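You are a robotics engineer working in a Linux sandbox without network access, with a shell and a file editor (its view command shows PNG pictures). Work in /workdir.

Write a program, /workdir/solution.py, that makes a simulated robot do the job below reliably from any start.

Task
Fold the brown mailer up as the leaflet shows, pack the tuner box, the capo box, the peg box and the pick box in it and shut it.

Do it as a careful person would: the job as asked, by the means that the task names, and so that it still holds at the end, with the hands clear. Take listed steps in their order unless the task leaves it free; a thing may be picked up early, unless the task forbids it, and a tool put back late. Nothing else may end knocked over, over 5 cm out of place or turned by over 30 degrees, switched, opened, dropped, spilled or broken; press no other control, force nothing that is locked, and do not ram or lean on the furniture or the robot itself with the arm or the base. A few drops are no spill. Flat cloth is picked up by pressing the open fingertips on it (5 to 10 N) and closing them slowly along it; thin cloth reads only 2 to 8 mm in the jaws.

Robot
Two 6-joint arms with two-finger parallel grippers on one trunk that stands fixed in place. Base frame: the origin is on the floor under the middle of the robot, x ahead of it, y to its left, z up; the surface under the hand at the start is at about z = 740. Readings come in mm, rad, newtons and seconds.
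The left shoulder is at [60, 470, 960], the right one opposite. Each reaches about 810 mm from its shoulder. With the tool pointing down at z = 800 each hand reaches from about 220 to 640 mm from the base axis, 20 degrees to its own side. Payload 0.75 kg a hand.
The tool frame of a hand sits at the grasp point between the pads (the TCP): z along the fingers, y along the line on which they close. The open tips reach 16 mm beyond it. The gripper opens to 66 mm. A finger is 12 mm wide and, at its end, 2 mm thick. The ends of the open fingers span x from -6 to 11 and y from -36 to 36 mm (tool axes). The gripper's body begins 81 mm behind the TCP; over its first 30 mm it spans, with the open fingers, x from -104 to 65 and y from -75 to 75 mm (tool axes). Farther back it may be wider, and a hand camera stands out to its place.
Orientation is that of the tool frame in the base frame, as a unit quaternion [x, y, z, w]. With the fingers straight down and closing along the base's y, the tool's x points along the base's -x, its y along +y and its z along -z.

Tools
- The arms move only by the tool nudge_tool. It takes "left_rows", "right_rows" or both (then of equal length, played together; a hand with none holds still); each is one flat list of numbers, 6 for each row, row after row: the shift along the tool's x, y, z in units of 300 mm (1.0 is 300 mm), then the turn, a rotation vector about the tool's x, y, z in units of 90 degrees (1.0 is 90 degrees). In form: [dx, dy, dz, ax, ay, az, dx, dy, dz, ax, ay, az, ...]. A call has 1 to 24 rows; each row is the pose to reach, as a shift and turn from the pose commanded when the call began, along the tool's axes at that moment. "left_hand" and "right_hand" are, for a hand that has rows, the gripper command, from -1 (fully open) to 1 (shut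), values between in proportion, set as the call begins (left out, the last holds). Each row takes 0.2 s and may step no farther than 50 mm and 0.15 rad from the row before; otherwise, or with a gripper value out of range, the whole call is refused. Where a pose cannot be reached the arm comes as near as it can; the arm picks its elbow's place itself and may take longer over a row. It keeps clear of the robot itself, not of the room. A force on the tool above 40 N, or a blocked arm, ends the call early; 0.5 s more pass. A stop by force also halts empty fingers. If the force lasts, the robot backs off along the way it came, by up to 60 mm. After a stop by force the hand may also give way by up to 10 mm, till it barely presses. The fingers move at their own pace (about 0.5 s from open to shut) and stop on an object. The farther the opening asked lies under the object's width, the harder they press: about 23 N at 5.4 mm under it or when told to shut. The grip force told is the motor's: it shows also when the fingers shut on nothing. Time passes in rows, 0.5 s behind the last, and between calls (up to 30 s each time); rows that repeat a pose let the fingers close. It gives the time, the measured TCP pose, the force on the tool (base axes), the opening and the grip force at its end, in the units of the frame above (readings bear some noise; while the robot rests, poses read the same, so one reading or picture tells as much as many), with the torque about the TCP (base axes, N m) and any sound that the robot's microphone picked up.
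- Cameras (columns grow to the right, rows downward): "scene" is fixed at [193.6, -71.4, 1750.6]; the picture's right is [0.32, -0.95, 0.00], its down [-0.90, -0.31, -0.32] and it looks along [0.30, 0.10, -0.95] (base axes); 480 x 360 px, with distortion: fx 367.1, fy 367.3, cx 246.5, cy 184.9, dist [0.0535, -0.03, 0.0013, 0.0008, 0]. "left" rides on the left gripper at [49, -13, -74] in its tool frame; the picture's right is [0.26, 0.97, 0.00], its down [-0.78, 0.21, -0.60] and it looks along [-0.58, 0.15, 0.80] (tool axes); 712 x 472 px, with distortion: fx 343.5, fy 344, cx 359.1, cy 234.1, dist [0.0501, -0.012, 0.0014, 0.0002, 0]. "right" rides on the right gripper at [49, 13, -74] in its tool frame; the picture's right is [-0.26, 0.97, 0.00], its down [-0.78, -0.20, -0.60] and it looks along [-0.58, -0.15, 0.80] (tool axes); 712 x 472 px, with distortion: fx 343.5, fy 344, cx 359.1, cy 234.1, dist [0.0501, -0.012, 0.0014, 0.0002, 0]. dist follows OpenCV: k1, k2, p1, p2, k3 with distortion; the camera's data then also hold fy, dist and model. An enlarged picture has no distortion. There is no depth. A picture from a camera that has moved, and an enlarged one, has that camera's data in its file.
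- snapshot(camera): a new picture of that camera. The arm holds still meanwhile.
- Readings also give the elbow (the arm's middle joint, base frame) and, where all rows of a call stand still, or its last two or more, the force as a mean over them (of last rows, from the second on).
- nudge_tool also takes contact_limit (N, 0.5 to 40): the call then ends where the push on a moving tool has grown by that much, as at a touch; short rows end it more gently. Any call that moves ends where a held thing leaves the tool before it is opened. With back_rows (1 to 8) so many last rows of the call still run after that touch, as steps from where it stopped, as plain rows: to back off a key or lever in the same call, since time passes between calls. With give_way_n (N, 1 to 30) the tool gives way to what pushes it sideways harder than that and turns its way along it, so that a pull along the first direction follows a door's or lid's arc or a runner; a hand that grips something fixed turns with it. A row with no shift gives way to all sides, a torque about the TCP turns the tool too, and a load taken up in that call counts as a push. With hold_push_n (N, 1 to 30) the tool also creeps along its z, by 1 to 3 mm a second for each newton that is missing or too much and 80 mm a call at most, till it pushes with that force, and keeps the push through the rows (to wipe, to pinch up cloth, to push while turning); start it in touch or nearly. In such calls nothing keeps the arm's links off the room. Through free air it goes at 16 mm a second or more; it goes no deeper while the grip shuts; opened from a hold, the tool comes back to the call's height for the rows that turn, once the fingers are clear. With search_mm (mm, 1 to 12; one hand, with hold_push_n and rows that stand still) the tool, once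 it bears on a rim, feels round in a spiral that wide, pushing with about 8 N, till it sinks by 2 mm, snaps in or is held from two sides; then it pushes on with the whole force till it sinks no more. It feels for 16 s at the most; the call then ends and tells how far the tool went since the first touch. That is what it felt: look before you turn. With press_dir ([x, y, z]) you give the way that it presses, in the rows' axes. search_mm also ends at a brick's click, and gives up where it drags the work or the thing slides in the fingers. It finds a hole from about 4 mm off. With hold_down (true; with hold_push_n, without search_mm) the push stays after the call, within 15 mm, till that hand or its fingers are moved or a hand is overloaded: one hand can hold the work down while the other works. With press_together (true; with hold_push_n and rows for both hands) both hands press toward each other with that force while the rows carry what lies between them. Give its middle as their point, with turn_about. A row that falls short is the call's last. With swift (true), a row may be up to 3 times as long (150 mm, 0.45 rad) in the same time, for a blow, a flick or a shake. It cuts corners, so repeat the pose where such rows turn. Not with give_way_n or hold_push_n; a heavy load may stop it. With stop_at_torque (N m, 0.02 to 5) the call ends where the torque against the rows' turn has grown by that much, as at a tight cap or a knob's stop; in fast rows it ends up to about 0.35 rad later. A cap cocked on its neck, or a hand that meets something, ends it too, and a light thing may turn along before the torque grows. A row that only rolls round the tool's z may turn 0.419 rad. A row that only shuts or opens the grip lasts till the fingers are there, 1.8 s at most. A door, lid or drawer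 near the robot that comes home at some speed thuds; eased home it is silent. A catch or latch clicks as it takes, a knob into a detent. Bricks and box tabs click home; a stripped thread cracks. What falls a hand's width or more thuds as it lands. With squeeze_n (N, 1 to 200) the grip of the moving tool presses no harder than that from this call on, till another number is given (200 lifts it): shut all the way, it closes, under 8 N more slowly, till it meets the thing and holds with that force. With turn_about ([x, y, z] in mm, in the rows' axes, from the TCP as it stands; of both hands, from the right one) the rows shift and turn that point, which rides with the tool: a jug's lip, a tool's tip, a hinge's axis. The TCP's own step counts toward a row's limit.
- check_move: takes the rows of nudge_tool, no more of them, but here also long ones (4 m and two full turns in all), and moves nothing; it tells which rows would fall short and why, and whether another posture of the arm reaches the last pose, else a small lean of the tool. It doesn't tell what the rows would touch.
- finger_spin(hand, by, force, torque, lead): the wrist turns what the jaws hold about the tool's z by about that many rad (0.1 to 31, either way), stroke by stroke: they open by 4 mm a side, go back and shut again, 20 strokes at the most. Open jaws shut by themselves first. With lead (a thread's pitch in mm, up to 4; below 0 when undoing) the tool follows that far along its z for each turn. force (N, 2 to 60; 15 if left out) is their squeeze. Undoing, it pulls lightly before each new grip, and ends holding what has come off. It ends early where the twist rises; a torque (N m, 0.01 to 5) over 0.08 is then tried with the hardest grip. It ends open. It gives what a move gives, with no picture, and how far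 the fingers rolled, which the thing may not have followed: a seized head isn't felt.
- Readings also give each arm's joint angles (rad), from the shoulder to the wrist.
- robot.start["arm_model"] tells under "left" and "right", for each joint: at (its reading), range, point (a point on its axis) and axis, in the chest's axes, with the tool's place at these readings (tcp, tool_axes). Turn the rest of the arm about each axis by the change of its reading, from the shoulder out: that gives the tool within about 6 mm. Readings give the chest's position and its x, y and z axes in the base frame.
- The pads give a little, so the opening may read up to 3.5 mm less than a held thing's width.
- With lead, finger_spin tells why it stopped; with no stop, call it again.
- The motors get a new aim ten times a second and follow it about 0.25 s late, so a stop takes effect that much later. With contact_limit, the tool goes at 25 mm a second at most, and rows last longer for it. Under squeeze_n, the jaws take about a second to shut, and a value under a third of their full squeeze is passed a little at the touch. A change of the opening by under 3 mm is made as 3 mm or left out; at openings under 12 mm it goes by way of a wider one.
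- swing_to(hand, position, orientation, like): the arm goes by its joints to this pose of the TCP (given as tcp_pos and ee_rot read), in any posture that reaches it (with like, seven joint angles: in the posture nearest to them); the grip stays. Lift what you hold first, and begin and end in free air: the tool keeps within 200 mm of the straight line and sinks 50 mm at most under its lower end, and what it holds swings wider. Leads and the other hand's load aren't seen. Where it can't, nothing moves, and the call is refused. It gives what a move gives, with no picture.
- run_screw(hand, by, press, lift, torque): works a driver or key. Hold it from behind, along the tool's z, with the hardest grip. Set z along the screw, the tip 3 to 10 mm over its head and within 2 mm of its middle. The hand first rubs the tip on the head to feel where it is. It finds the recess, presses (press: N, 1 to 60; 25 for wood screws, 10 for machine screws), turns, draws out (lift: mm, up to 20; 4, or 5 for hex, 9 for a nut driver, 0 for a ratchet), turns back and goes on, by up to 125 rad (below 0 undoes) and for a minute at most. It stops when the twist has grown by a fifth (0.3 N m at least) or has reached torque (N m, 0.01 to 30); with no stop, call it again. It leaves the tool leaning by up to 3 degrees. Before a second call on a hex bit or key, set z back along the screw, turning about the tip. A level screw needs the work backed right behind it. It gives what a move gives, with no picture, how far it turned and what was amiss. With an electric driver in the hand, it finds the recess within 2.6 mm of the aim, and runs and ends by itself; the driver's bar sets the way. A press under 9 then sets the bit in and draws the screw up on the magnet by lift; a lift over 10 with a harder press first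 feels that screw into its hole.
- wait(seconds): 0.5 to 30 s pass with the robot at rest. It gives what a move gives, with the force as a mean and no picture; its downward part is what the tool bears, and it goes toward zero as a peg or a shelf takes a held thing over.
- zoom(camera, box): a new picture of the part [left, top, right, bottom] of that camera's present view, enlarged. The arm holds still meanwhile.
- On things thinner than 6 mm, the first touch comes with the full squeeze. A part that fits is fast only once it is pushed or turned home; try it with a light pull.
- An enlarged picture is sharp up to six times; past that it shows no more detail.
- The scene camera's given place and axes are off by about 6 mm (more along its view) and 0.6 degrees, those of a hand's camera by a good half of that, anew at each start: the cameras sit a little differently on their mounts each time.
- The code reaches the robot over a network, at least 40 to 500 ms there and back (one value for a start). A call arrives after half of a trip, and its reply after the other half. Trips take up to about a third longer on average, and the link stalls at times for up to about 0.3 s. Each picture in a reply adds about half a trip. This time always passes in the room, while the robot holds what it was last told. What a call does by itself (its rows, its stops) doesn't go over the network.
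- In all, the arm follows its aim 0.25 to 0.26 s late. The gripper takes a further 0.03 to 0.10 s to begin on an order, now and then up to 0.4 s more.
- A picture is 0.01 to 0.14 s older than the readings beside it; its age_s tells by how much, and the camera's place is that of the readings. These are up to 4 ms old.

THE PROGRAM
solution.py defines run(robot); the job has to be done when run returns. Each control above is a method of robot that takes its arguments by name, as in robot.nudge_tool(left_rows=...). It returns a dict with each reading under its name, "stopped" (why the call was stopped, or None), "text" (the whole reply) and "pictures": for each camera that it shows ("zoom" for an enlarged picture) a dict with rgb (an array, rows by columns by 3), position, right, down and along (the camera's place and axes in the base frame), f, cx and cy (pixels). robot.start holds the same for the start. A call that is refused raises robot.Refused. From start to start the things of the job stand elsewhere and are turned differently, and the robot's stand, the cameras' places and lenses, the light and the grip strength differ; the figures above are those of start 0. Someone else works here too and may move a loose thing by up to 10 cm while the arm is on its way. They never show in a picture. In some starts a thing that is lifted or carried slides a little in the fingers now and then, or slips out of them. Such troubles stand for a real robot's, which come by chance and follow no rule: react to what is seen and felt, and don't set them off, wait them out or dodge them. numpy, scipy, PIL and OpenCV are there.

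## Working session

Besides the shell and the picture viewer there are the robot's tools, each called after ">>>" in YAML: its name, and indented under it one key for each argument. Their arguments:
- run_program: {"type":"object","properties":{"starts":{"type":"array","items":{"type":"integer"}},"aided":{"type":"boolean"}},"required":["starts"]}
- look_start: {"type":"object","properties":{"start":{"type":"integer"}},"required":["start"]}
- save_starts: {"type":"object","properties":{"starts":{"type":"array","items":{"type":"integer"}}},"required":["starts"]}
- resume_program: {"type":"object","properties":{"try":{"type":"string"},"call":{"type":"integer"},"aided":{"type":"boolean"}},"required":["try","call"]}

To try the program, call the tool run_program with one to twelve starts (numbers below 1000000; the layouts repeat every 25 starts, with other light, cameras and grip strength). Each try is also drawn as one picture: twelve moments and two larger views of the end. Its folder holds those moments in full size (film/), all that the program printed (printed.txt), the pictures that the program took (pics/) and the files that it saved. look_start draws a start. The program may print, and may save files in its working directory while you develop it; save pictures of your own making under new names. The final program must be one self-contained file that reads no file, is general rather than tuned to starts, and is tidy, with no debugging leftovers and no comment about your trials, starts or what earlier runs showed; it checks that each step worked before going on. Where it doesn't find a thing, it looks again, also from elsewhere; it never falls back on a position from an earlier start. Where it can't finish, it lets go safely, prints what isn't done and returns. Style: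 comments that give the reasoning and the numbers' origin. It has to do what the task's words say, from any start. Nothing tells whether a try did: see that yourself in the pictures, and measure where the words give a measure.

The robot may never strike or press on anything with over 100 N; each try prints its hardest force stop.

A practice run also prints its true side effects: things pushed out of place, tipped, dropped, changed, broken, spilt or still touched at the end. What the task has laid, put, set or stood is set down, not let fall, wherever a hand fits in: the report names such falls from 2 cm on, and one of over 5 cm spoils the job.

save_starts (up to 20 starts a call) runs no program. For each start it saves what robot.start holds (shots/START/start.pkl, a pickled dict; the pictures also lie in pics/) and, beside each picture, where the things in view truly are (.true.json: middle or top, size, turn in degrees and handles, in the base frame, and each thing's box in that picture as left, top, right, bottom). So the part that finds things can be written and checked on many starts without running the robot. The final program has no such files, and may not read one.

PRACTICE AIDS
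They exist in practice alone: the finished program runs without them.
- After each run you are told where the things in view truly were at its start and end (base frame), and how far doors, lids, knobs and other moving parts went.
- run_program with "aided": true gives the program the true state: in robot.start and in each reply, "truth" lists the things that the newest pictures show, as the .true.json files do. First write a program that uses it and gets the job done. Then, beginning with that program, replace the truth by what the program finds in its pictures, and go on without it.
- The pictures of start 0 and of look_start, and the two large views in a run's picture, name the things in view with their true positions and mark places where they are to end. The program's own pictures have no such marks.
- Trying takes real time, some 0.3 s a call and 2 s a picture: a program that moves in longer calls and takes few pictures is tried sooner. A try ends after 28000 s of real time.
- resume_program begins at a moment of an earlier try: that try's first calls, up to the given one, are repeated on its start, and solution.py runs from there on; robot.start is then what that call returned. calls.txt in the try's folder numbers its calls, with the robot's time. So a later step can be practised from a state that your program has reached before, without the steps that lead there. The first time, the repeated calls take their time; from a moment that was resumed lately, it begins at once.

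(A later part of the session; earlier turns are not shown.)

```bash
cd /workdir; ls; ls w w/src; wc -l w/src/*.py; cat solution.py
```

```text
pics
runs
shots
solution.py
start0
w
w:
__pycache__
a.png
b.png
base.py
cache
col.py
dev.py
dv.py
fits.pkl
flat.py
kin.py
m0.png
m1.png
m2.png
mo.py
model.py
mont.py
rig.py
src
t1.py
t2.py
tb.py
top.py

w/src:
__pycache__
a_geom.py
b_arm.py
c_model.py
d_see.py
e_look.py
f_fold.py
g_sides.py
   65 w/src/a_geom.py
  230 w/src/b_arm.py
   93 w/src/c_model.py
  213 w/src/d_see.py
  140 w/src/e_look.py
  196 w/src/f_fold.py
   58 w/src/g_sides.py
  995 total
import sys
sys.path.insert(0,'/workdir/w')
from col import *
def run(robot):
    g,_=resumed(robot,'039_start12','front')
    g.fold_back(); g.park(); seen(g,x=15,y=15,yaw=6,back=10,lid=10,front=8); full(g); mark(g,'walls')
```

```bash
cd /workdir/w; cat src/a_geom.py src/b_arm.py
```

```text
from collections import namedtuple

import numpy as np
import cv2
from scipy.ndimage import map_coordinates
from scipy.optimize import least_squares
from scipy.spatial.transform import Rotation

# --------------------------------------------------------------------------
# Small geometry helpers. Lengths are in mm throughout.
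# --------------------------------------------------------------------------
TABLE = 740.0                          # height of the table top, from the task
UP = np.array([0.0, 0.0, 1.0])
MIRROR = np.diag([1.0, -1.0, 1.0])
LEFT, RIGHT = 1, -1                    # a side is the sign of y
HAND = {LEFT: 'left', RIGHT: 'right'}


class Trouble(Exception):
    """A step could not be done; the text says which."""


def sin(deg):
    return np.sin(np.radians(deg))


def cos(deg):
    return np.cos(np.radians(deg))


def unit(v):
    v = np.asarray(v, float)
    return v / np.linalg.norm(v)


def rot(v):
    """Rotation matrix of a rotation vector."""
    return cv2.Rodrigues(np.asarray(v, float))[0]


def rotvec(R):
    return Rotation.from_matrix(R).as_rotvec()


def rot_y(a):
    c, s = np.cos(a), np.sin(a)
    return np.array([[c, 0, s], [0, 1, 0], [-s, 0, c]])


def rot_z(a):
    c, s = np.cos(a), np.sin(a)
    return np.array([[c, -s, 0], [s, c, 0], [0, 0, 1]])


def wrap(a):
    return (a + np.pi) % (2 * np.pi) - np.pi


def frame(z, y):
    """Tool axes with the fingers along z, closing as nearly along y as can be."""
    z = unit(z)
    y = unit(y - z * np.dot(y, z))
    return np.column_stack([np.cross(y, z), y, z])


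from a_geom import *
# --------------------------------------------------------------------------
# Kinematics. Link lengths and ranges are those of robot.start["arm_model"];
# its third joint never moves and is left out.
# --------------------------------------------------------------------------
LOW = np.array([-3.054, -1.815, 0.035, -3.054, -1.832, -3.054])
HIGH = np.array([3.054, 1.222, 3.107, 3.054, 2.199, 3.054])
WRIST_DOWN = np.array([0, 0, 0, 0, 1.5, 0])      # picks the unflipped wrist
DOWN = frame(-UP, [0, 1, 0])

# A joint stops short of its aim by its friction (rad), and sags by its load
# (rad per mm of lever). Both are added to every command, which brings the
# fingertips from about 8 mm to about 1.5 mm of the wanted path.
FRICTION = np.array([2.7, 11.5, 6.5, 2.5, 2.5, 2.5]) * 1e-3
SAG = np.array([0, 38, 24, 25, 25, 0]) * 1e-6
# Stiffness of the joints (N mm per rad), from the force read against their lag.
STIFFNESS = np.array([65, 200, 190, 15, 45, 10]) * 1e3
NO_PUSH = np.zeros(3)


def shoulder(side):
    return np.array([60.0, 470.0 * side, 960.0])


def chain(side, q):
    """Points on the joint axes, the axes, and the pose of the TCP."""
    s, top = -side, shoulder(side)
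    waist = rot_z(s * q[0])
    upper = waist @ rot_y(q[1])
    fore = upper @ rot_y(q[2])
    rolled = fore @ rot_z(s * q[3])
    tool = rolled @ rot_y(q[4]) @ rot_z(s * q[5])
    elbow = top + upper @ [60, 0, 300]
    wrist = elbow + 300 * fore[:, 2]
    points = np.array([top, top, elbow, elbow, wrist, wrist])
    axes = np.array([s * UP, waist[:, 1], waist[:, 1], s * fore[:, 2], rolled[:, 1], s * tool[:, 2]])
    return points, axes, wrist + 200 * tool[:, 2], tool


def forward(side, q):
    return chain(side, q)[2:]


def postures(side, p, R):
    """Both wrist postures that give the pose, with the elbow up."""
    s, w = -side, p - 200 * R[:, 2] - shoulder(side)
    upper, bend = np.hypot(60, 300), np.arctan2(60, 300)
    c = (w @ w - upper ** 2 - 300 ** 2) / (600 * upper)
    if abs(c) > 1:
        return []
    e = np.arccos(c)
    q0 = np.arctan2(w[1], w[0])
    q1 = np.arctan2(np.hypot(w[0], w[1]), w[2]) - np.arctan2(300 * np.sin(e), upper + 300 * c) - bend
    M = (rot_z(q0) @ rot_y(q1 + e + bend)).T @ R
    q3, q4, q5 = np.arctan2(M[1, 2], M[0, 2]), np.arccos(np.clip(M[2, 2], -1, 1)), np.arctan2(M[2, 1], -M[2, 0])
    return [np.array([s * q0, q1, e + bend, s * q3, q4, s * q5]),
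            np.array([s * q0, q1, e + bend, wrap(s * q3 + np.pi), -q4, wrap(s * q5 + np.pi)])]


def lead(side, q, push=NO_PUSH):
    """How far the command has to lead the joints to bear the arm's weight and push (N) with the fingertips."""
    points, axes, tcp, tool = chain(side, q)
    load = np.array([tcp, points[4], tcp, tcp, tcp, tcp])
    return (SAG * np.cross(axes, load - points)[:, 2]
            + np.cross(axes, tcp + 16 * tool[:, 2] - points) @ push / STIFFNESS)


# What calibration finds for an arm, and how large each part may be: joint zeros
# (rad), the shoulder's place (mm) and lean (rad), the camera's place and turn.
ERROR_SPREAD = np.array([0.02, 0.01, 0.015, 0.05, 0.04, 0.05, 3, 3, 3, 0.007, 0.007,
                         3, 3, 3, 0.005, 0.005, 0.005])


Pose = namedtuple('Pose', 'p R push', defaults=[NO_PUSH])


class Arm:
    """One arm: its readings, its last command and its calibration."""

    def __init__(self, side, start):
        self.side, self.name = side, HAND[side]
        self.errors = np.zeros(len(ERROR_SPREAD))
        self.read(start)
        self.wanted = self.q.copy()             # what the joints should read
        self.push = NO_PUSH
        self.command = self.q + lead(side, self.q)
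        self.in_step = False                    # is `command` known exactly?
        picture = start['pictures'][self.name]
        p, R = forward(side, self.q)
        view = np.column_stack([picture['right'], picture['down'], picture['along']])
        self.mount = R.T @ (picture['position'] - p), Rotation.from_matrix(R.T @ view).as_matrix()

    def read(self, reply):
        """Take the readings; the TCP reading refines the rounded joint angles."""
        q = np.delete(np.array(reply[self.name + '_joint angles']), 2)
        p = np.array(reply[self.name + '_tcp_pos'])
        R = Rotation.from_quat(reply[self.name + '_ee_rot']).as_matrix()
        points, axes, tcp, tool = chain(self.side, q)
        J = np.vstack([np.cross(axes, tcp - points).T, 100 * axes.T, 30 * np.eye(6)])
        miss = np.r_[p - tcp, 100 * rotvec(R @ tool.T), np.zeros(6)]
        self.q = q + np.linalg.lstsq(J, miss, rcond=None)[0]
        self.width, self.squeeze = reply[self.name + '_width'], reply[self.name + '_grip_force']
        self.force = np.array(reply[self.name + '_wrist_force'])

    def pose(self, q=None, errors=None):
        """Where the TCP truly is at these joint readings (by default the present ones)."""
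        errors = self.errors if errors is None else errors
        p, R = forward(self.side, (self.q if q is None else q) + errors[:6])
        lean, top = rot([*errors[9:11], 0]), shoulder(self.side)
        return lean @ (p - top) + top + errors[6:9], lean @ R

    def aim(self):
        """Where the TCP was last sent."""
        return Pose(*self.pose(self.wanted), self.push)

    def joints_for(self, pose, near=WRIST_DOWN):
        """The joint readings at a true pose, or None if it is out of reach."""
        lean, top = rot([*self.errors[9:11], 0]).T, shoulder(self.side)
        found = postures(self.side, lean @ (pose[0] - top - self.errors[6:9]) + top, lean @ pose[1])
        found = [q - self.errors[:6] for q in found]
        found = [q for q in found if (q > LOW + 0.03).all() and (q < HIGH - 0.03).all()]
        return min(found, key=lambda q: np.abs(q - near).sum(), default=None)

    def need_joints(self, pose, near=WRIST_DOWN):
        q = self.joints_for(pose, near)
        if q is None:
            raise Trouble('the %s hand cannot reach %s' % (self.name, np.round(pose[0])))
        return q

    def camera(self, picture, q=None, errors=None):
        """The picture with its camera put where it truly was."""
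        errors = self.errors if errors is None else errors
        p, R = self.pose(q, errors)
        view = R @ rot(errors[14:]) @ self.mount[1]
        return dict(picture, position=p + R @ (self.mount[0] + errors[11:14]),
                    right=view[:, 0], down=view[:, 1], along=view[:, 2])


class Arms:
    """Moves both arms along true paths. A `ways` maps a side to its poses."""

    def __init__(self, robot):
        self.robot = robot
        self.arm = {side: Arm(side, robot.start) for side in HAND}

    def take(self, reply):
        for arm in self.arm.values():
            arm.read(reply)
        return reply

    def play(self, paths, jaws=None, **options):
        """Run paths of (joints, push), one entry a row. Returns why it stopped, or None."""
        count = max(len(path) for path in paths.values())
        plans = {}
        for side, path in paths.items():
            path = [(self.arm[side].wanted, self.arm[side].push), *path, *[path[-1]] * (count + 2 - len(path))]
            aims = np.array([q + lead(side, q, push) for q, push in path])
            way = np.clip(np.diff(aims, axis=0) / 3e-4, -1, 1)
            way[-2] = way[-3]                   # push till the joints are there, then relax
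            plans[side] = [(*step, aim + FRICTION * w) for step, aim, w in zip(path[1:], aims[1:], way)]
        for side, width in (jaws or {}).items():
            options[HAND[side] + '_hand'] = float(np.clip(1 - width / 33, -1, 1))
        for part in np.array_split(np.arange(count + 2), (count + 25) // 24):
            for side, plan in plans.items():
                arm = self.arm[side]
                p0, R0 = forward(side, arm.command)
                poses = [forward(side, plan[i][2]) for i in part]
                rows = [np.r_[R0.T @ (p - p0) / 300, rotvec(R0.T @ R) / (np.pi / 2)] for p, R in poses]
                options[arm.name + '_rows'] = np.concatenate(rows).tolist()
                arm.wanted, arm.push, arm.command = plan[part[-1]]
            reply = self.take(self.robot.nudge_tool(**options))
            stopped = reply['stopped'] or ('out of reach' in reply['text'] and 'a row fell short')
            if stopped:
                for arm in self.arm.values():   # a stop sets both commands to the measured poses
                    arm.wanted, arm.push, arm.in_step = arm.q, NO_PUSH, False
                    arm.command = arm.q + lead(side, arm.q)
                return stopped
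        return None

    def move(self, ways, step=10.0, turn=0.07, **options):
        """Go straight through the poses, `step` mm and `turn` rad a row at most."""
        now = {side: self.arm[side].aim() for side in ways}
        paths = {side: [(self.arm[side].wanted, self.arm[side].push)] for side in ways}
        for k in range(max(len(way) for way in ways.values())):
            goal = {side: Pose(*way[min(k, len(way) - 1)]) for side, way in ways.items()}
            spins = {side: rotvec(now[side].R.T @ goal[side].R) for side in ways}
            n = 1 + int(max(max(np.linalg.norm(goal[side].p - now[side].p) / step, np.linalg.norm(spins[side]) / turn,
                                np.linalg.norm(goal[side].push - now[side].push) / 6) for side in ways))
            for side, path in paths.items():
                (p, R, push), end = now[side], goal[side]
                for t in np.arange(1, n + 1) / n:
                    pose = p + t * (end.p - p), R @ rot(t * spins[side])
                    q = self.arm[side].need_joints(pose, path[-1][0])
                    if np.abs(q - path[-1][0]).max() > 1:
                        raise Trouble('a joint of the %s arm is at its end' % HAND[side])
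                    path.append((q, push + t * (end.push - push)))
            now = goal
        return self.play({side: path[1:] for side, path in paths.items()}, **options)

    def swing(self, goals, **options):
        """Go to poses in free air by turning all joints evenly."""
        turns = {side: self.arm[side].need_joints(pose) - self.arm[side].wanted for side, pose in goals.items()}
        for n in range(1, 200):
            paths = {side: self.arm[side].wanted + np.outer(np.arange(n + 1) / n, d) for side, d in turns.items()}
            lines = [[forward(side, q) for q in path] for side, path in paths.items()]
            # A row may step 50 mm and 0.15 rad; the rest is left for the friction term.
            if all(np.linalg.norm(a[0] - b[0]) < 32 and np.linalg.norm(rotvec(a[1].T @ b[1])) < 0.11
                   for line in lines for a, b in zip(line, line[1:])):
                break
        return self.play({side: [(q, NO_PUSH) for q in path[1:]] for side, path in paths.items()}, **options)

    def grip(self, jaws, **options):
        """Set the openings (mm) and give the fingers time to get there."""
        return self.play({side: [(self.arm[side].wanted, self.arm[side].push)] * 3 for side in jaws}, jaws, **options)

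    def park(self, *sides):
        """Take the hands up and out of the scene camera's view of the work."""
        goals = {side: (np.array([290.0, 390.0 * side, 1010.0]), DOWN) for side in sides or HAND}
        self.swing(goals)
        for side in goals:
            arm = self.arm[side]
            if not arm.in_step:
                # Rows count from the last command, which is not reported; swing_to sets it.
                p, R = forward(side, arm.command)
                self.take(self.robot.swing_to(hand=arm.name, position=p.tolist(),
                                              orientation=Rotation.from_matrix(R).as_quat().tolist(),
                                              like=np.insert(arm.command, 2, 0).tolist()))
                arm.in_step = True
```

```bash
cd /workdir/w; cat src/c_model.py src/d_see.py src/e_look.py
```

```text
from b_arm import *
# --------------------------------------------------------------------------
# The mailer. Its own axes: origin in the middle of the floor panel, u toward
# the lid, v to the left, z up from the table. The outlines were measured on
# pictures of the flat blank. A fold angle is 0 when flat, 90 when made.
# --------------------------------------------------------------------------
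CARD = 3.0                     # thickness
HINGE_Z = CARD / 2             # creases lie in the card's middle plane
WALL_U = 55.5                  # creases of the front and back wall
EAR_V, OUTER_V, TOP_V, INNER_V, EDGE_V = 90.0, 93.3, 150.4, 157.0, 211.3
LID_U, FLAP_U, WING_V = 112.3, 218.5, 82.1
TAG = {LEFT: 'L', RIGHT: 'R'}


def make_panels():
    """name -> (parent, point on the crease, crease axis, flat outline)."""
    def flip(points, su, sv):
        return [(su * u, sv * v) for u, v in points]

    def strip(u0, u1, v0, v1):
        return [(-u0, v0), (u0, v0), (u1, v1), (-u1, v1)]

    notch = [(-112 + 11 * sin(a), 11 * cos(a)) for a in range(0, 181, 45)]
    flap = [(FLAP_U, 76.8), (249.5, 76.8), (259.5, 74.1), (266.8, 66.8), (269.5, 56.8)]
    ear = [(58.8, EAR_V), (58.8, 137), (62, 140.2), (94.5, 140.2), (108, 116), (110.5, EAR_V)]
    wing = [(114.8, WING_V), (118, 95), (128, 108), (143, 120), (160, 129.2), (196, 129.2), (212.5, WING_V)]
    panels = {
        'floor': (None, None, None, strip(WALL_U, WALL_U, -OUTER_V, OUTER_V)),
        'front': ('floor', (-WALL_U, 0), (0, 1),
                  [(-WALL_U, -EAR_V), (-WALL_U, EAR_V), (-112, EAR_V)] + notch + [(-112, -EAR_V)]),
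        'back': ('floor', (WALL_U, 0), (0, -1), [(WALL_U, -EAR_V), (WALL_U, EAR_V), (LID_U, EAR_V), (LID_U, -EAR_V)]),
        'lid': ('back', (LID_U, 0), (0, -1), [(LID_U, -WING_V), (LID_U, WING_V), (FLAP_U, WING_V), (FLAP_U, -WING_V)]),
        'flap': ('lid', (FLAP_U, 0), (0, -1), flap + flip(flap[::-1], 1, -1)),
    }
    for s, t in TAG.items():
        panels['backear' + t] = ('back', (0, EAR_V * s), (s, 0), flip(ear, 1, s))
        panels['frontear' + t] = ('front', (0, EAR_V * s), (s, 0), flip(ear, -1, s))
        panels['outer' + t] = ('floor', (0, OUTER_V * s), (s, 0), strip(56.5, 56.5, OUTER_V * s, TOP_V * s))
        panels['top' + t] = ('outer' + t, (0, TOP_V * s), (s, 0), strip(53, 52.6, TOP_V * s, INNER_V * s))
        panels['inner' + t] = ('top' + t, (0, INNER_V * s), (s, 0), strip(52.6, 49.6, INNER_V * s, EDGE_V * s))
        panels['wing' + t] = ('lid', (0, WING_V * s), (s, 0), flip(wing, 1, s))
    return panels


PANELS = make_panels()


class Mailer(dict):
    """The mailer's state: x, y (mm) and yaw (degrees) of its floor, how far the floor is
    tipped up about its front crease, and every fold angle."""

    def __missing__(self, name):
        return 0.0

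    def but(self, **changes):
        return Mailer(self, **changes)

    def axes(self):
        return rot_z(np.radians(self['yaw'])) @ rot_y(-np.radians(self['tipped']))

    def point(self, uvz):
        front = np.array([self['x'] - WALL_U * cos(self['yaw']), self['y'] - WALL_U * sin(self['yaw']), TABLE])
        return (np.asarray(uvz, float) + [WALL_U, 0, 0]) @ self.axes().T + front

    def local(self, p):
        return (p - self.point([0, 0, 0])) @ self.axes()

    def placed(self):
        """name -> (R, t) that take flat coordinates, z from the middle plane, to the room."""
        out = {'floor': (self.axes(), self.point([0, 0, HINGE_Z]))}
        for name, (parent, at, axis, _) in PANELS.items():
            if parent:
                R, t = out[parent]
                fold, at = rot(np.radians(self[name]) * np.array([*axis, 0.0])), np.array([*at, 0.0])
                out[name] = R @ fold, t + R @ (at - fold @ at)
        return out

    def tcp(self, side, uvz, R, tip, push=NO_PUSH):
        """The TCP pose that puts the tool point `tip` at uvz.

        All is given as for the left hand, and mirrored for the right one."""
        p = np.asarray(uvz, float) - R @ tip
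        if side == RIGHT:
            p, R, push = MIRROR @ p, MIRROR @ R @ MIRROR, MIRROR @ push
        return Pose(self.point(p), self.axes() @ R, self.axes() @ push)

    def riding(self, side, panel, uv, R, tip, push=NO_PUSH):
        """Like tcp, but the place and R are given on a panel of the flat blank and fold with it."""
        turn, shift = self.placed()[panel + TAG[side] * (panel not in PANELS)]
        flip = np.eye(3) if side == LEFT else MIRROR
        return Pose(turn @ flip @ (np.array([*uv, 0.0]) - R @ tip) + shift, turn @ flip @ R @ flip, push)


from c_model import *
# --------------------------------------------------------------------------
# Seeing the mailer. Its faces are brown; the table is grey and its cut edges
# are nearly black, so red minus blue drops to nothing along its outline.
# --------------------------------------------------------------------------


def project(camera, points):
    d = np.asarray(points, float) - camera['position']
    z = np.maximum(d @ camera['along'], 1.0)
    x, y = d @ camera['right'] / z, d @ camera['down'] / z
    if camera.get('dist') is not None:
        k1, k2, p1, p2, k3 = camera['dist']
        r2 = np.minimum(x * x + y * y, 3.0)
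        g = 1 + k1 * r2 + k2 * r2 ** 2 + k3 * r2 ** 3
        x, y = (x * g + 2 * p1 * x * y + p2 * (r2 + 2 * x * x),
                y * g + p1 * (r2 + 2 * y * y) + 2 * p2 * x * y)
    return np.stack([camera['f'] * x + camera['cx'], camera.get('fy', camera['f']) * y + camera['cy']], -1)


def view_axes(camera):
    return np.column_stack([camera['right'], camera['down'], camera['along']])


def shifted(camera, by):
    """The camera moved by by[:3] (mm) and turned by by[3:] (rad)."""
    view = rot(by[3:]) @ view_axes(camera)
    return dict(camera, position=camera['position'] + by[:3], right=view[:, 0], down=view[:, 1], along=view[:, 2])


def sample(image, pixels, outside=0.0):
    return map_coordinates(image, [pixels[..., 1], pixels[..., 0]], order=1, cval=outside)


def table_colour(rgb):
    """The table is the commonest of the bright things that are least brown."""
    f = cv2.GaussianBlur(rgb.astype(np.float32), (0, 0), 1.5)
    grey, warmth = f.mean(2), np.log((f[..., 0] + 4) / (f[..., 2] + 4))
    bright = grey > 0.6 * np.percentile(grey, 90)
    return np.median(f[bright & (warmth < np.percentile(warmth[bright], 10) + 0.1)], 0)


class Sight:
    """A picture with its true camera, its colours taken relative to the table's."""

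    def __init__(self, camera, white=None):
        self.camera = camera
        white = table_colour(camera['rgb']) if white is None else white
        self.colour = cv2.GaussianBlur(camera['rgb'].astype(np.float32), (0, 0), 0.7) / white.astype(np.float32)
        self.brown = self.colour[..., 0] - self.colour[..., 2]
        # The arms are the only broad dark grey things; what they hide counts neither way.
        dark = (self.colour.mean(2) < 0.42) & (self.brown < 0.05)
        arms = cv2.morphologyEx(dark.astype(np.uint8), cv2.MORPH_OPEN, np.ones((9, 9), np.uint8))
        self.brown[cv2.dilate(arms, np.ones((7, 7), np.uint8)) > 0] = np.nan


def make_marks(spacing=4.0):
    """Points along all panel borders: panel number, flat place, outward normal."""
    marks, fences = [], []
    for number, (_, _, _, outline) in enumerate(PANELS.values()):
        outline = np.array(outline, np.float32)
        if cv2.contourArea(outline, True) < 0:
            outline = outline[::-1]
        for a, b in zip(outline, np.roll(outline, -1, 0)):
            length = np.linalg.norm(b - a)
            t, n = (b - a) / length, int((length - 3) / spacing)
            marks += [(number, *(a + t * (1.5 + (k + 0.5) / n * (length - 3))), 0, t[1], -t[0], 0) for k in range(n)]
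        hull = cv2.convexHull(outline)[:, 0].astype(float)
        sides = np.roll(hull, -1, 0) - hull
        normals = sides[:, ::-1] * [1, -1] / np.linalg.norm(sides, axis=1)[:, None]
        fences.append((normals, (normals * hull).sum(1)))
    marks = np.array(marks, float)
    return marks[:, 0].astype(int), marks[:, 1:4], marks[:, 4:7], fences


MARK_PANEL, MARK_AT, MARK_OUT, FENCES = make_marks()


def panel_poses(mailer):
    placed = mailer.placed().values()
    return np.array([R for R, _ in placed]), np.array([t for _, t in placed])


def first_hit(poses, eye, targets):
    """For rays from the eye: how far along (1 is the target) a card face is met, and whose."""
    nearest, whose = np.full(len(targets), np.inf), np.full(len(targets), -1)
    for number, (R, t, (normals, limits)) in enumerate(zip(*poses, FENCES)):
        start, ray = (eye - t) @ R, (targets - eye) @ R
        far = (np.sign(start[2]) * CARD / 2 - start[2]) / (ray[:, 2] + 1e-12)
        hit = (far > 0) & (far < nearest) & ((start[:2] + far[:, None] * ray[:, :2]) @ normals.T < limits).all(1)
        nearest[hit], whose[hit] = far[hit], number
    return nearest, whose


class Border:
    """The marks at which a camera sees a brown face end, for one state of the mailer."""

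    def __init__(self, mailer, camera):
        poses = panel_poses(mailer)
        R, t = poses[0][MARK_PANEL], poses[1][MARK_PANEL]
        eye, normal = camera['position'], R[:, :, 2]
        flat = MARK_AT + np.outer(np.sign(((eye - t) * normal).sum(1)), UP) * CARD / 2
        at, out = np.einsum('nij,nj->ni', R, flat) + t, np.einsum('nij,nj->ni', R, MARK_OUT)
        distance = np.linalg.norm(at - eye, axis=1)
        ray, pixel = (at - eye) / distance[:, None], distance / camera['f']
        across = np.cross(np.cross(normal, out), ray)
        across /= np.linalg.norm(across, axis=1)[:, None]
        across *= np.sign((across * out).sum(1))[:, None]
        step = across * pixel[:, None]
        seen = (first_hit(poses, eye, at - 0.5 * step)[1] == MARK_PANEL) & (first_hit(poses, eye, at - 3 * step)[1] >= 0)
        # Just outside there has to be no other face, or else the panel's own dark cut edge.
        band = -CARD * np.sign(flat[:, 2]) * (normal * across).sum(1) / pixel
        beyond = np.minimum(first_hit(poses, eye, at + step)[0], first_hit(poses, eye, at + 3 * step)[0])
        keep = seen & (np.isinf(beyond) | (band > 1.8) & ((beyond - 1) * distance > 6))
        self.panel, self.flat, self.at = MARK_PANEL[keep], flat[keep], at[keep]
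        self.pixels = project(camera, self.at)
        self.normals = project(camera, self.at + step[keep]) - self.pixels
        along = project(camera, self.at + np.cross(normal, out)[keep]) - self.pixels
        along /= np.linalg.norm(along, axis=1)[:, None]
        self.normals -= along * (self.normals * along).sum(1)[:, None]
        self.normals /= np.linalg.norm(self.normals, axis=1)[:, None]

    def points(self, mailer):
        R, t = panel_poses(mailer)
        return np.einsum('nij,nj->ni', R[self.panel], self.flat) + t[self.panel]

    def match(self, sight, reach):
        """Search `reach` pixels either way. Returns the pixels found, which were, and which were in view."""
        steps = np.arange(-reach - 2, reach + 2.01, 0.5)
        brown = sample(sight.brown, self.pixels[:, None] + steps[None, :, None] * self.normals[:, None], np.nan)
        inner, outer = brown[:, :-8], np.minimum(brown[:, 8:], brown[:, 6:-2])
        drop = np.nan_to_num(brown[:, 2:-6] - brown[:, 6:-2])
        score = drop * ((outer < 0.55 * inner) & (inner > 0.05)) * (1 - 0.3 * (steps[4:-4] / reach) ** 2)
        rows, best = np.arange(len(score)), score.argmax(1)
        k = np.clip(best, 1, score.shape[1] - 2)
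        a, b, c = drop[rows, k - 1], drop[rows, k], drop[rows, k + 1]
        offset = steps[4 + k] + 0.5 * np.clip((a - c) / (2 * (a - 2 * b + c) - 1e-9), -1, 1)
        found = (k == best) & (score[rows, k] > 0.025)
        return self.pixels + offset[:, None] * self.normals, found, np.isfinite(brown[:, len(steps) // 2])


def robust_step(misses, x, spread, scale):
    """One Gauss-Newton step on pixel misses, with a prior of the given spread round 0."""
    e = misses(x)
    J = np.column_stack([(misses(x + d) - e) / d.sum() for d in np.diag(spread * 0.01)])
    weights = 1 / (1 + (e / scale) ** 2)
    H = J.T @ (J * weights[:, None]) + np.diag(spread ** -2.0)
    return x - np.linalg.solve(H, J.T @ (weights * e) + x / spread ** 2), H


def locate_camera(sight, mailer):
    """Where a camera stood, from its view of the flat blank: (camera, information matrix) or None."""
    told = sight.camera
    # An arm's pose is off by up to 6 degrees: first try picture shifts and rolls that large.
    mask = cv2.GaussianBlur(np.nan_to_num(np.clip(sight.brown / 0.2, 0, 1) * 2 - 1), (0, 0), 3)
    shifts = np.mgrid[-60:61:6, -60:61:6].reshape(2, -1).T
    best, x = -np.inf, np.zeros(6)
    for roll in np.radians(np.arange(-8, 9, 2)):
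        border = Border(mailer, shifted(told, np.r_[0, 0, 0, roll * told['along']]))
        at = border.pixels + shifts[:, None]
        score = (sample(mask, at - 5 * border.normals) - sample(mask, at + 5 * border.normals)).sum(1)
        if score.max() > best:
            best, (du, dv) = score.max(), 0.85 * shifts[score.argmax()] / told['f']
            x[3:] = roll * told['along'] + dv * told['right'] - du * told['down']
    for reach in (20, 12, 8, 5, 4, 3):
        border = Border(mailer, shifted(told, x))
        pixels, found, in_view = border.match(sight, reach)
        if found.sum() < 60:
            return None

        def misses(by):
            return ((project(shifted(told, by), border.at) - pixels) * border.normals).sum(1)[found]

        for _ in range(3):
            x, H = robust_step(misses, x, np.array([15, 15, 15, 0.1, 0.1, 0.1]), max(0.7, reach / 6))
    if (np.abs(misses(x)) < 1).sum() < 0.7 * in_view.sum():
        return None
    return shifted(told, x), H


def refine(sights, mailer, spread, reaches=(8, 5, 3, 3)):
    """Fit the named parts of the state; `spread` tells how far each may be off."""
    names, x = list(spread), np.zeros(len(spread))

    def state(by):
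        return mailer.but(**{name: mailer[name] + d for name, d in zip(names, by)})

    for reach in reaches:
        borders = [Border(state(x), sight.camera) for sight in sights]
        matches = [border.match(sight, reach) for border, sight in zip(borders, sights)]

        def misses(by):
            return np.concatenate([((project(s.camera, b.points(state(by))) - m[0]) * b.normals).sum(1)[m[1]]
                                   for s, b, m in zip(sights, borders, matches)])

        for _ in range(2):
            x, _ = robust_step(misses, x, np.array(list(spread.values()), float), max(0.7, reach / 5))
    return state(x)


def agreement(sights, mailer, names=PANELS):
    """How many border marks of these panels are in view, and the share of them that is seen in place."""
    numbers = [list(PANELS).index(name) for name in names]
    hits = total = 0
    for sight in sights:
        border = Border(mailer, sight.camera)
        pixels, found, in_view = border.match(sight, 3)
        mine = np.isin(border.panel, numbers) & in_view
        hits += (mine & found & (np.linalg.norm(pixels - border.pixels, axis=1) < 1.5)).sum()
        total += mine.sum()
    return total, hits / max(total, 1)


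from d_see import *
# --------------------------------------------------------------------------
# Looking and calibrating.
# --------------------------------------------------------------------------
POSE = ('x', 'y', 'yaw')

# Views of the flat blank for calibration, as for the left hand: lean of the
# fingers toward the robot and toward the other side (as slopes), roll (rad),
# the camera's distance, and how far left of the middle it looks. They differ
# in every joint and span the postures in which the hands then work.
CALIBRATION_VIEWS = ((0, 0.35, 0, 330, 60), (-0.1, 0.5, 1.5, 280, 30), (0, 1.2, 1.5, 260, 90),
                     (0, 1.4, 0, 260, 90), (0.3, 1.0, 0.4, 260, 20), (-0.5, 0.9, -1.3, 260, 60),
                     (0.3, 0.3, -1.2, 280, 110), (-0.6, 0.1, 2.4, 260, 110))


def find_blank(sight):
    """The flat blank anywhere within reach, by matching its shape on a map of the table."""
    cell, reach = 4.0, 75                       # mm; cells from the middle to the farthest corner
    xs, ys = np.arange(-100, 900, cell), np.arange(-600, 600, cell)
    ground = np.stack([*np.meshgrid(xs, ys, indexing='ij'), np.full((len(xs), len(ys)), TABLE)], -1)
    brown = sample(sight.brown, project(sight.camera, ground), np.nan)
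    brown = np.nan_to_num(np.clip(brown / 0.2, 0, 1) * 2 - 1).astype(np.float32)
    best = -np.inf, None
    for yaw in range(-180, 180, 4):
        shape = np.zeros((2 * reach + 1,) * 2, np.uint8)
        for _, _, _, outline in PANELS.values():
            corners = np.array(outline) @ rot_z(np.radians(yaw))[:2, :2].T / cell + reach
            cv2.fillPoly(shape, [np.round(corners[:, ::-1]).astype(np.int32)], 1)
        # Only a band each side of the outline counts, so the wooden floor gains nothing.
        brush = np.ones((7, 7), np.uint8)
        pattern = 2.0 * shape - cv2.erode(shape, brush) - cv2.dilate(shape, brush)
        score = cv2.matchTemplate(brown, pattern.astype(np.float32), cv2.TM_CCORR)
        i, j = np.unravel_index(score.argmax(), score.shape)
        if score[i, j] > best[0]:
            best = score[i, j], Mailer(x=xs[i + reach], y=ys[j + reach], yaw=float(yaw))
    return refine([sight], best[1], dict(x=10, y=10, yaw=5))


class Eyes(Arms):
    """The arms with their cameras and what is known of the mailer."""

    def __init__(self, robot):
        super().__init__(robot)
        self.scene = dict(robot.start['pictures']['scene'])
        self.scene_error = np.zeros(6)
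        self.mailer = None

    def overview(self):
        return Sight(shifted(self.robot.snapshot(camera='scene')['pictures']['scene'], self.scene_error))

    def close_view(self, points):
        """An enlarged scene picture that just holds these points."""
        pixels = project(shifted(self.scene, self.scene_error), points)
        size = np.array(self.scene['rgb'].shape[1::-1], float)
        middle = (pixels.max(0) + pixels.min(0)) / 2
        half = size / 2 * np.clip(((np.ptp(pixels, axis=0) + 12) / size).max(), 1 / 6, 1)
        middle = np.clip(middle, half, size - half)
        box = [int(round(v)) for v in (*(middle - half), *(middle + half))]
        return Sight(shifted(self.robot.zoom(camera='scene', box=box)['pictures']['zoom'], self.scene_error))

    def mailer_view(self, mailer=None, names=PANELS):
        placed = (mailer or self.mailer).placed()
        return self.close_view([placed[n][0] @ [*p, 0] + placed[n][1] for n in names for p in PANELS[n][3]])

    def hand_view(self, side):
        arm = self.arm[side]
        return Sight(arm.camera(self.robot.snapshot(camera=arm.name)['pictures'][arm.name]))

    def look_for_blank(self):
        """Find the flat blank with the scene camera. Returns the close view too."""
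        for _ in range(3):
            rough = find_blank(self.overview())
            sight = self.mailer_view(rough)
            located = locate_camera(sight, rough)
            if located:
                return refine([sight], rough, dict(x=10, y=10, yaw=5)), sight
            self.park()
        raise Trouble('the flat mailer was not found')

    def calibration_views(self, side, blank):
        arm, views = self.arm[side], []
        for back, across, roll, distance, v in CALIBRATION_VIEWS:
            R = frame([-back, -side * across, -1], [0, 1, 0]) @ rot_z(side * roll)
            eye = blank.point([20, 0, 0]) + [0, side * v, 0] - distance * R @ unit([-0.35, 0, 0.93])
            eye[0] = max(eye[0], 270)           # off the robot's deck
            p = eye - R @ arm.mount[0]
            p[2] = max(p[2], TABLE + 100)
            while (q := arm.joints_for((p, R))) is None or q[2] < 0.6:
                p += [-3, 10 * side, 0]         # back toward the shoulder till the elbow is bent
                if abs(p[1]) > 400:
                    break
            else:
                self.swing({side: (p, R)})
                sight = self.hand_view(side)
                located = locate_camera(sight, blank)
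                if located:
                    # Edge noise of half a pixel, plus what the arm model can't explain.
                    spread = np.linalg.inv(located[1]) / 4 + np.diag([0.3] * 3 + [0.001] * 3) ** 2
                    views.append((arm, arm.q.copy(), located[0], np.linalg.cholesky(np.linalg.inv(spread)).T))
        self.park(side)
        return views

    def calibrate(self):
        """Use the flat blank as a target to find the errors of both arms and all cameras."""
        n = len(ERROR_SPREAD)
        spread = np.r_[ERROR_SPREAD, ERROR_SPREAD, 12, 12, 0.02]
        for _ in range(4):
            blank, sight = self.look_for_blank()
            views = {side: self.calibration_views(side, blank) for side in HAND}
            after, _ = self.look_for_blank()
            if max(abs(after[k] - blank[k]) for k in POSE) > 1 or min(map(len, views.values())) < 5:
                continue                        # it was moved meanwhile, or badly seen
            middle = blank.point([0, 0, 0])

            def corrected(camera, x):
                """A camera located against the blank, when the blank truly lies x[-3:] farther."""
                lever = camera['position'] - middle
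                return shifted(camera, np.r_[rot_z(x[-1]) @ lever - lever + [x[-3], x[-2], 0], 0, 0, x[-1]])

            def misses(x):
                out = [x / spread]
                for arm, q, located, weight in views[LEFT] + views[RIGHT]:
                    model = arm.camera({}, q, x[:n] if arm.side == LEFT else x[n:2 * n])
                    seen = corrected(located, x)
                    out.append(weight @ np.r_[model['position'] - seen['position'],
                                              rotvec(view_axes(model) @ view_axes(seen).T)])
                return np.concatenate(out)

            fit = least_squares(misses, 0 * spread, x_scale=spread, loss='soft_l1', f_scale=3, max_nfev=12)
            if np.median(np.abs(fit.fun[len(spread):])) > 2:
                continue
            x = fit.x
            self.arm[LEFT].errors, self.arm[RIGHT].errors = x[:n], x[n:2 * n]
            seen, told = corrected(locate_camera(sight, blank)[0], x), sight.camera
            self.scene_error = np.r_[seen['position'] - told['position'], rotvec(view_axes(seen) @ view_axes(told).T)]
            self.mailer = blank.but(x=blank['x'] + x[-3], y=blank['y'] + x[-2], yaw=blank['yaw'] + np.degrees(x[-1]))
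            return
        raise Trouble('the arms could not be calibrated on the flat mailer')
```

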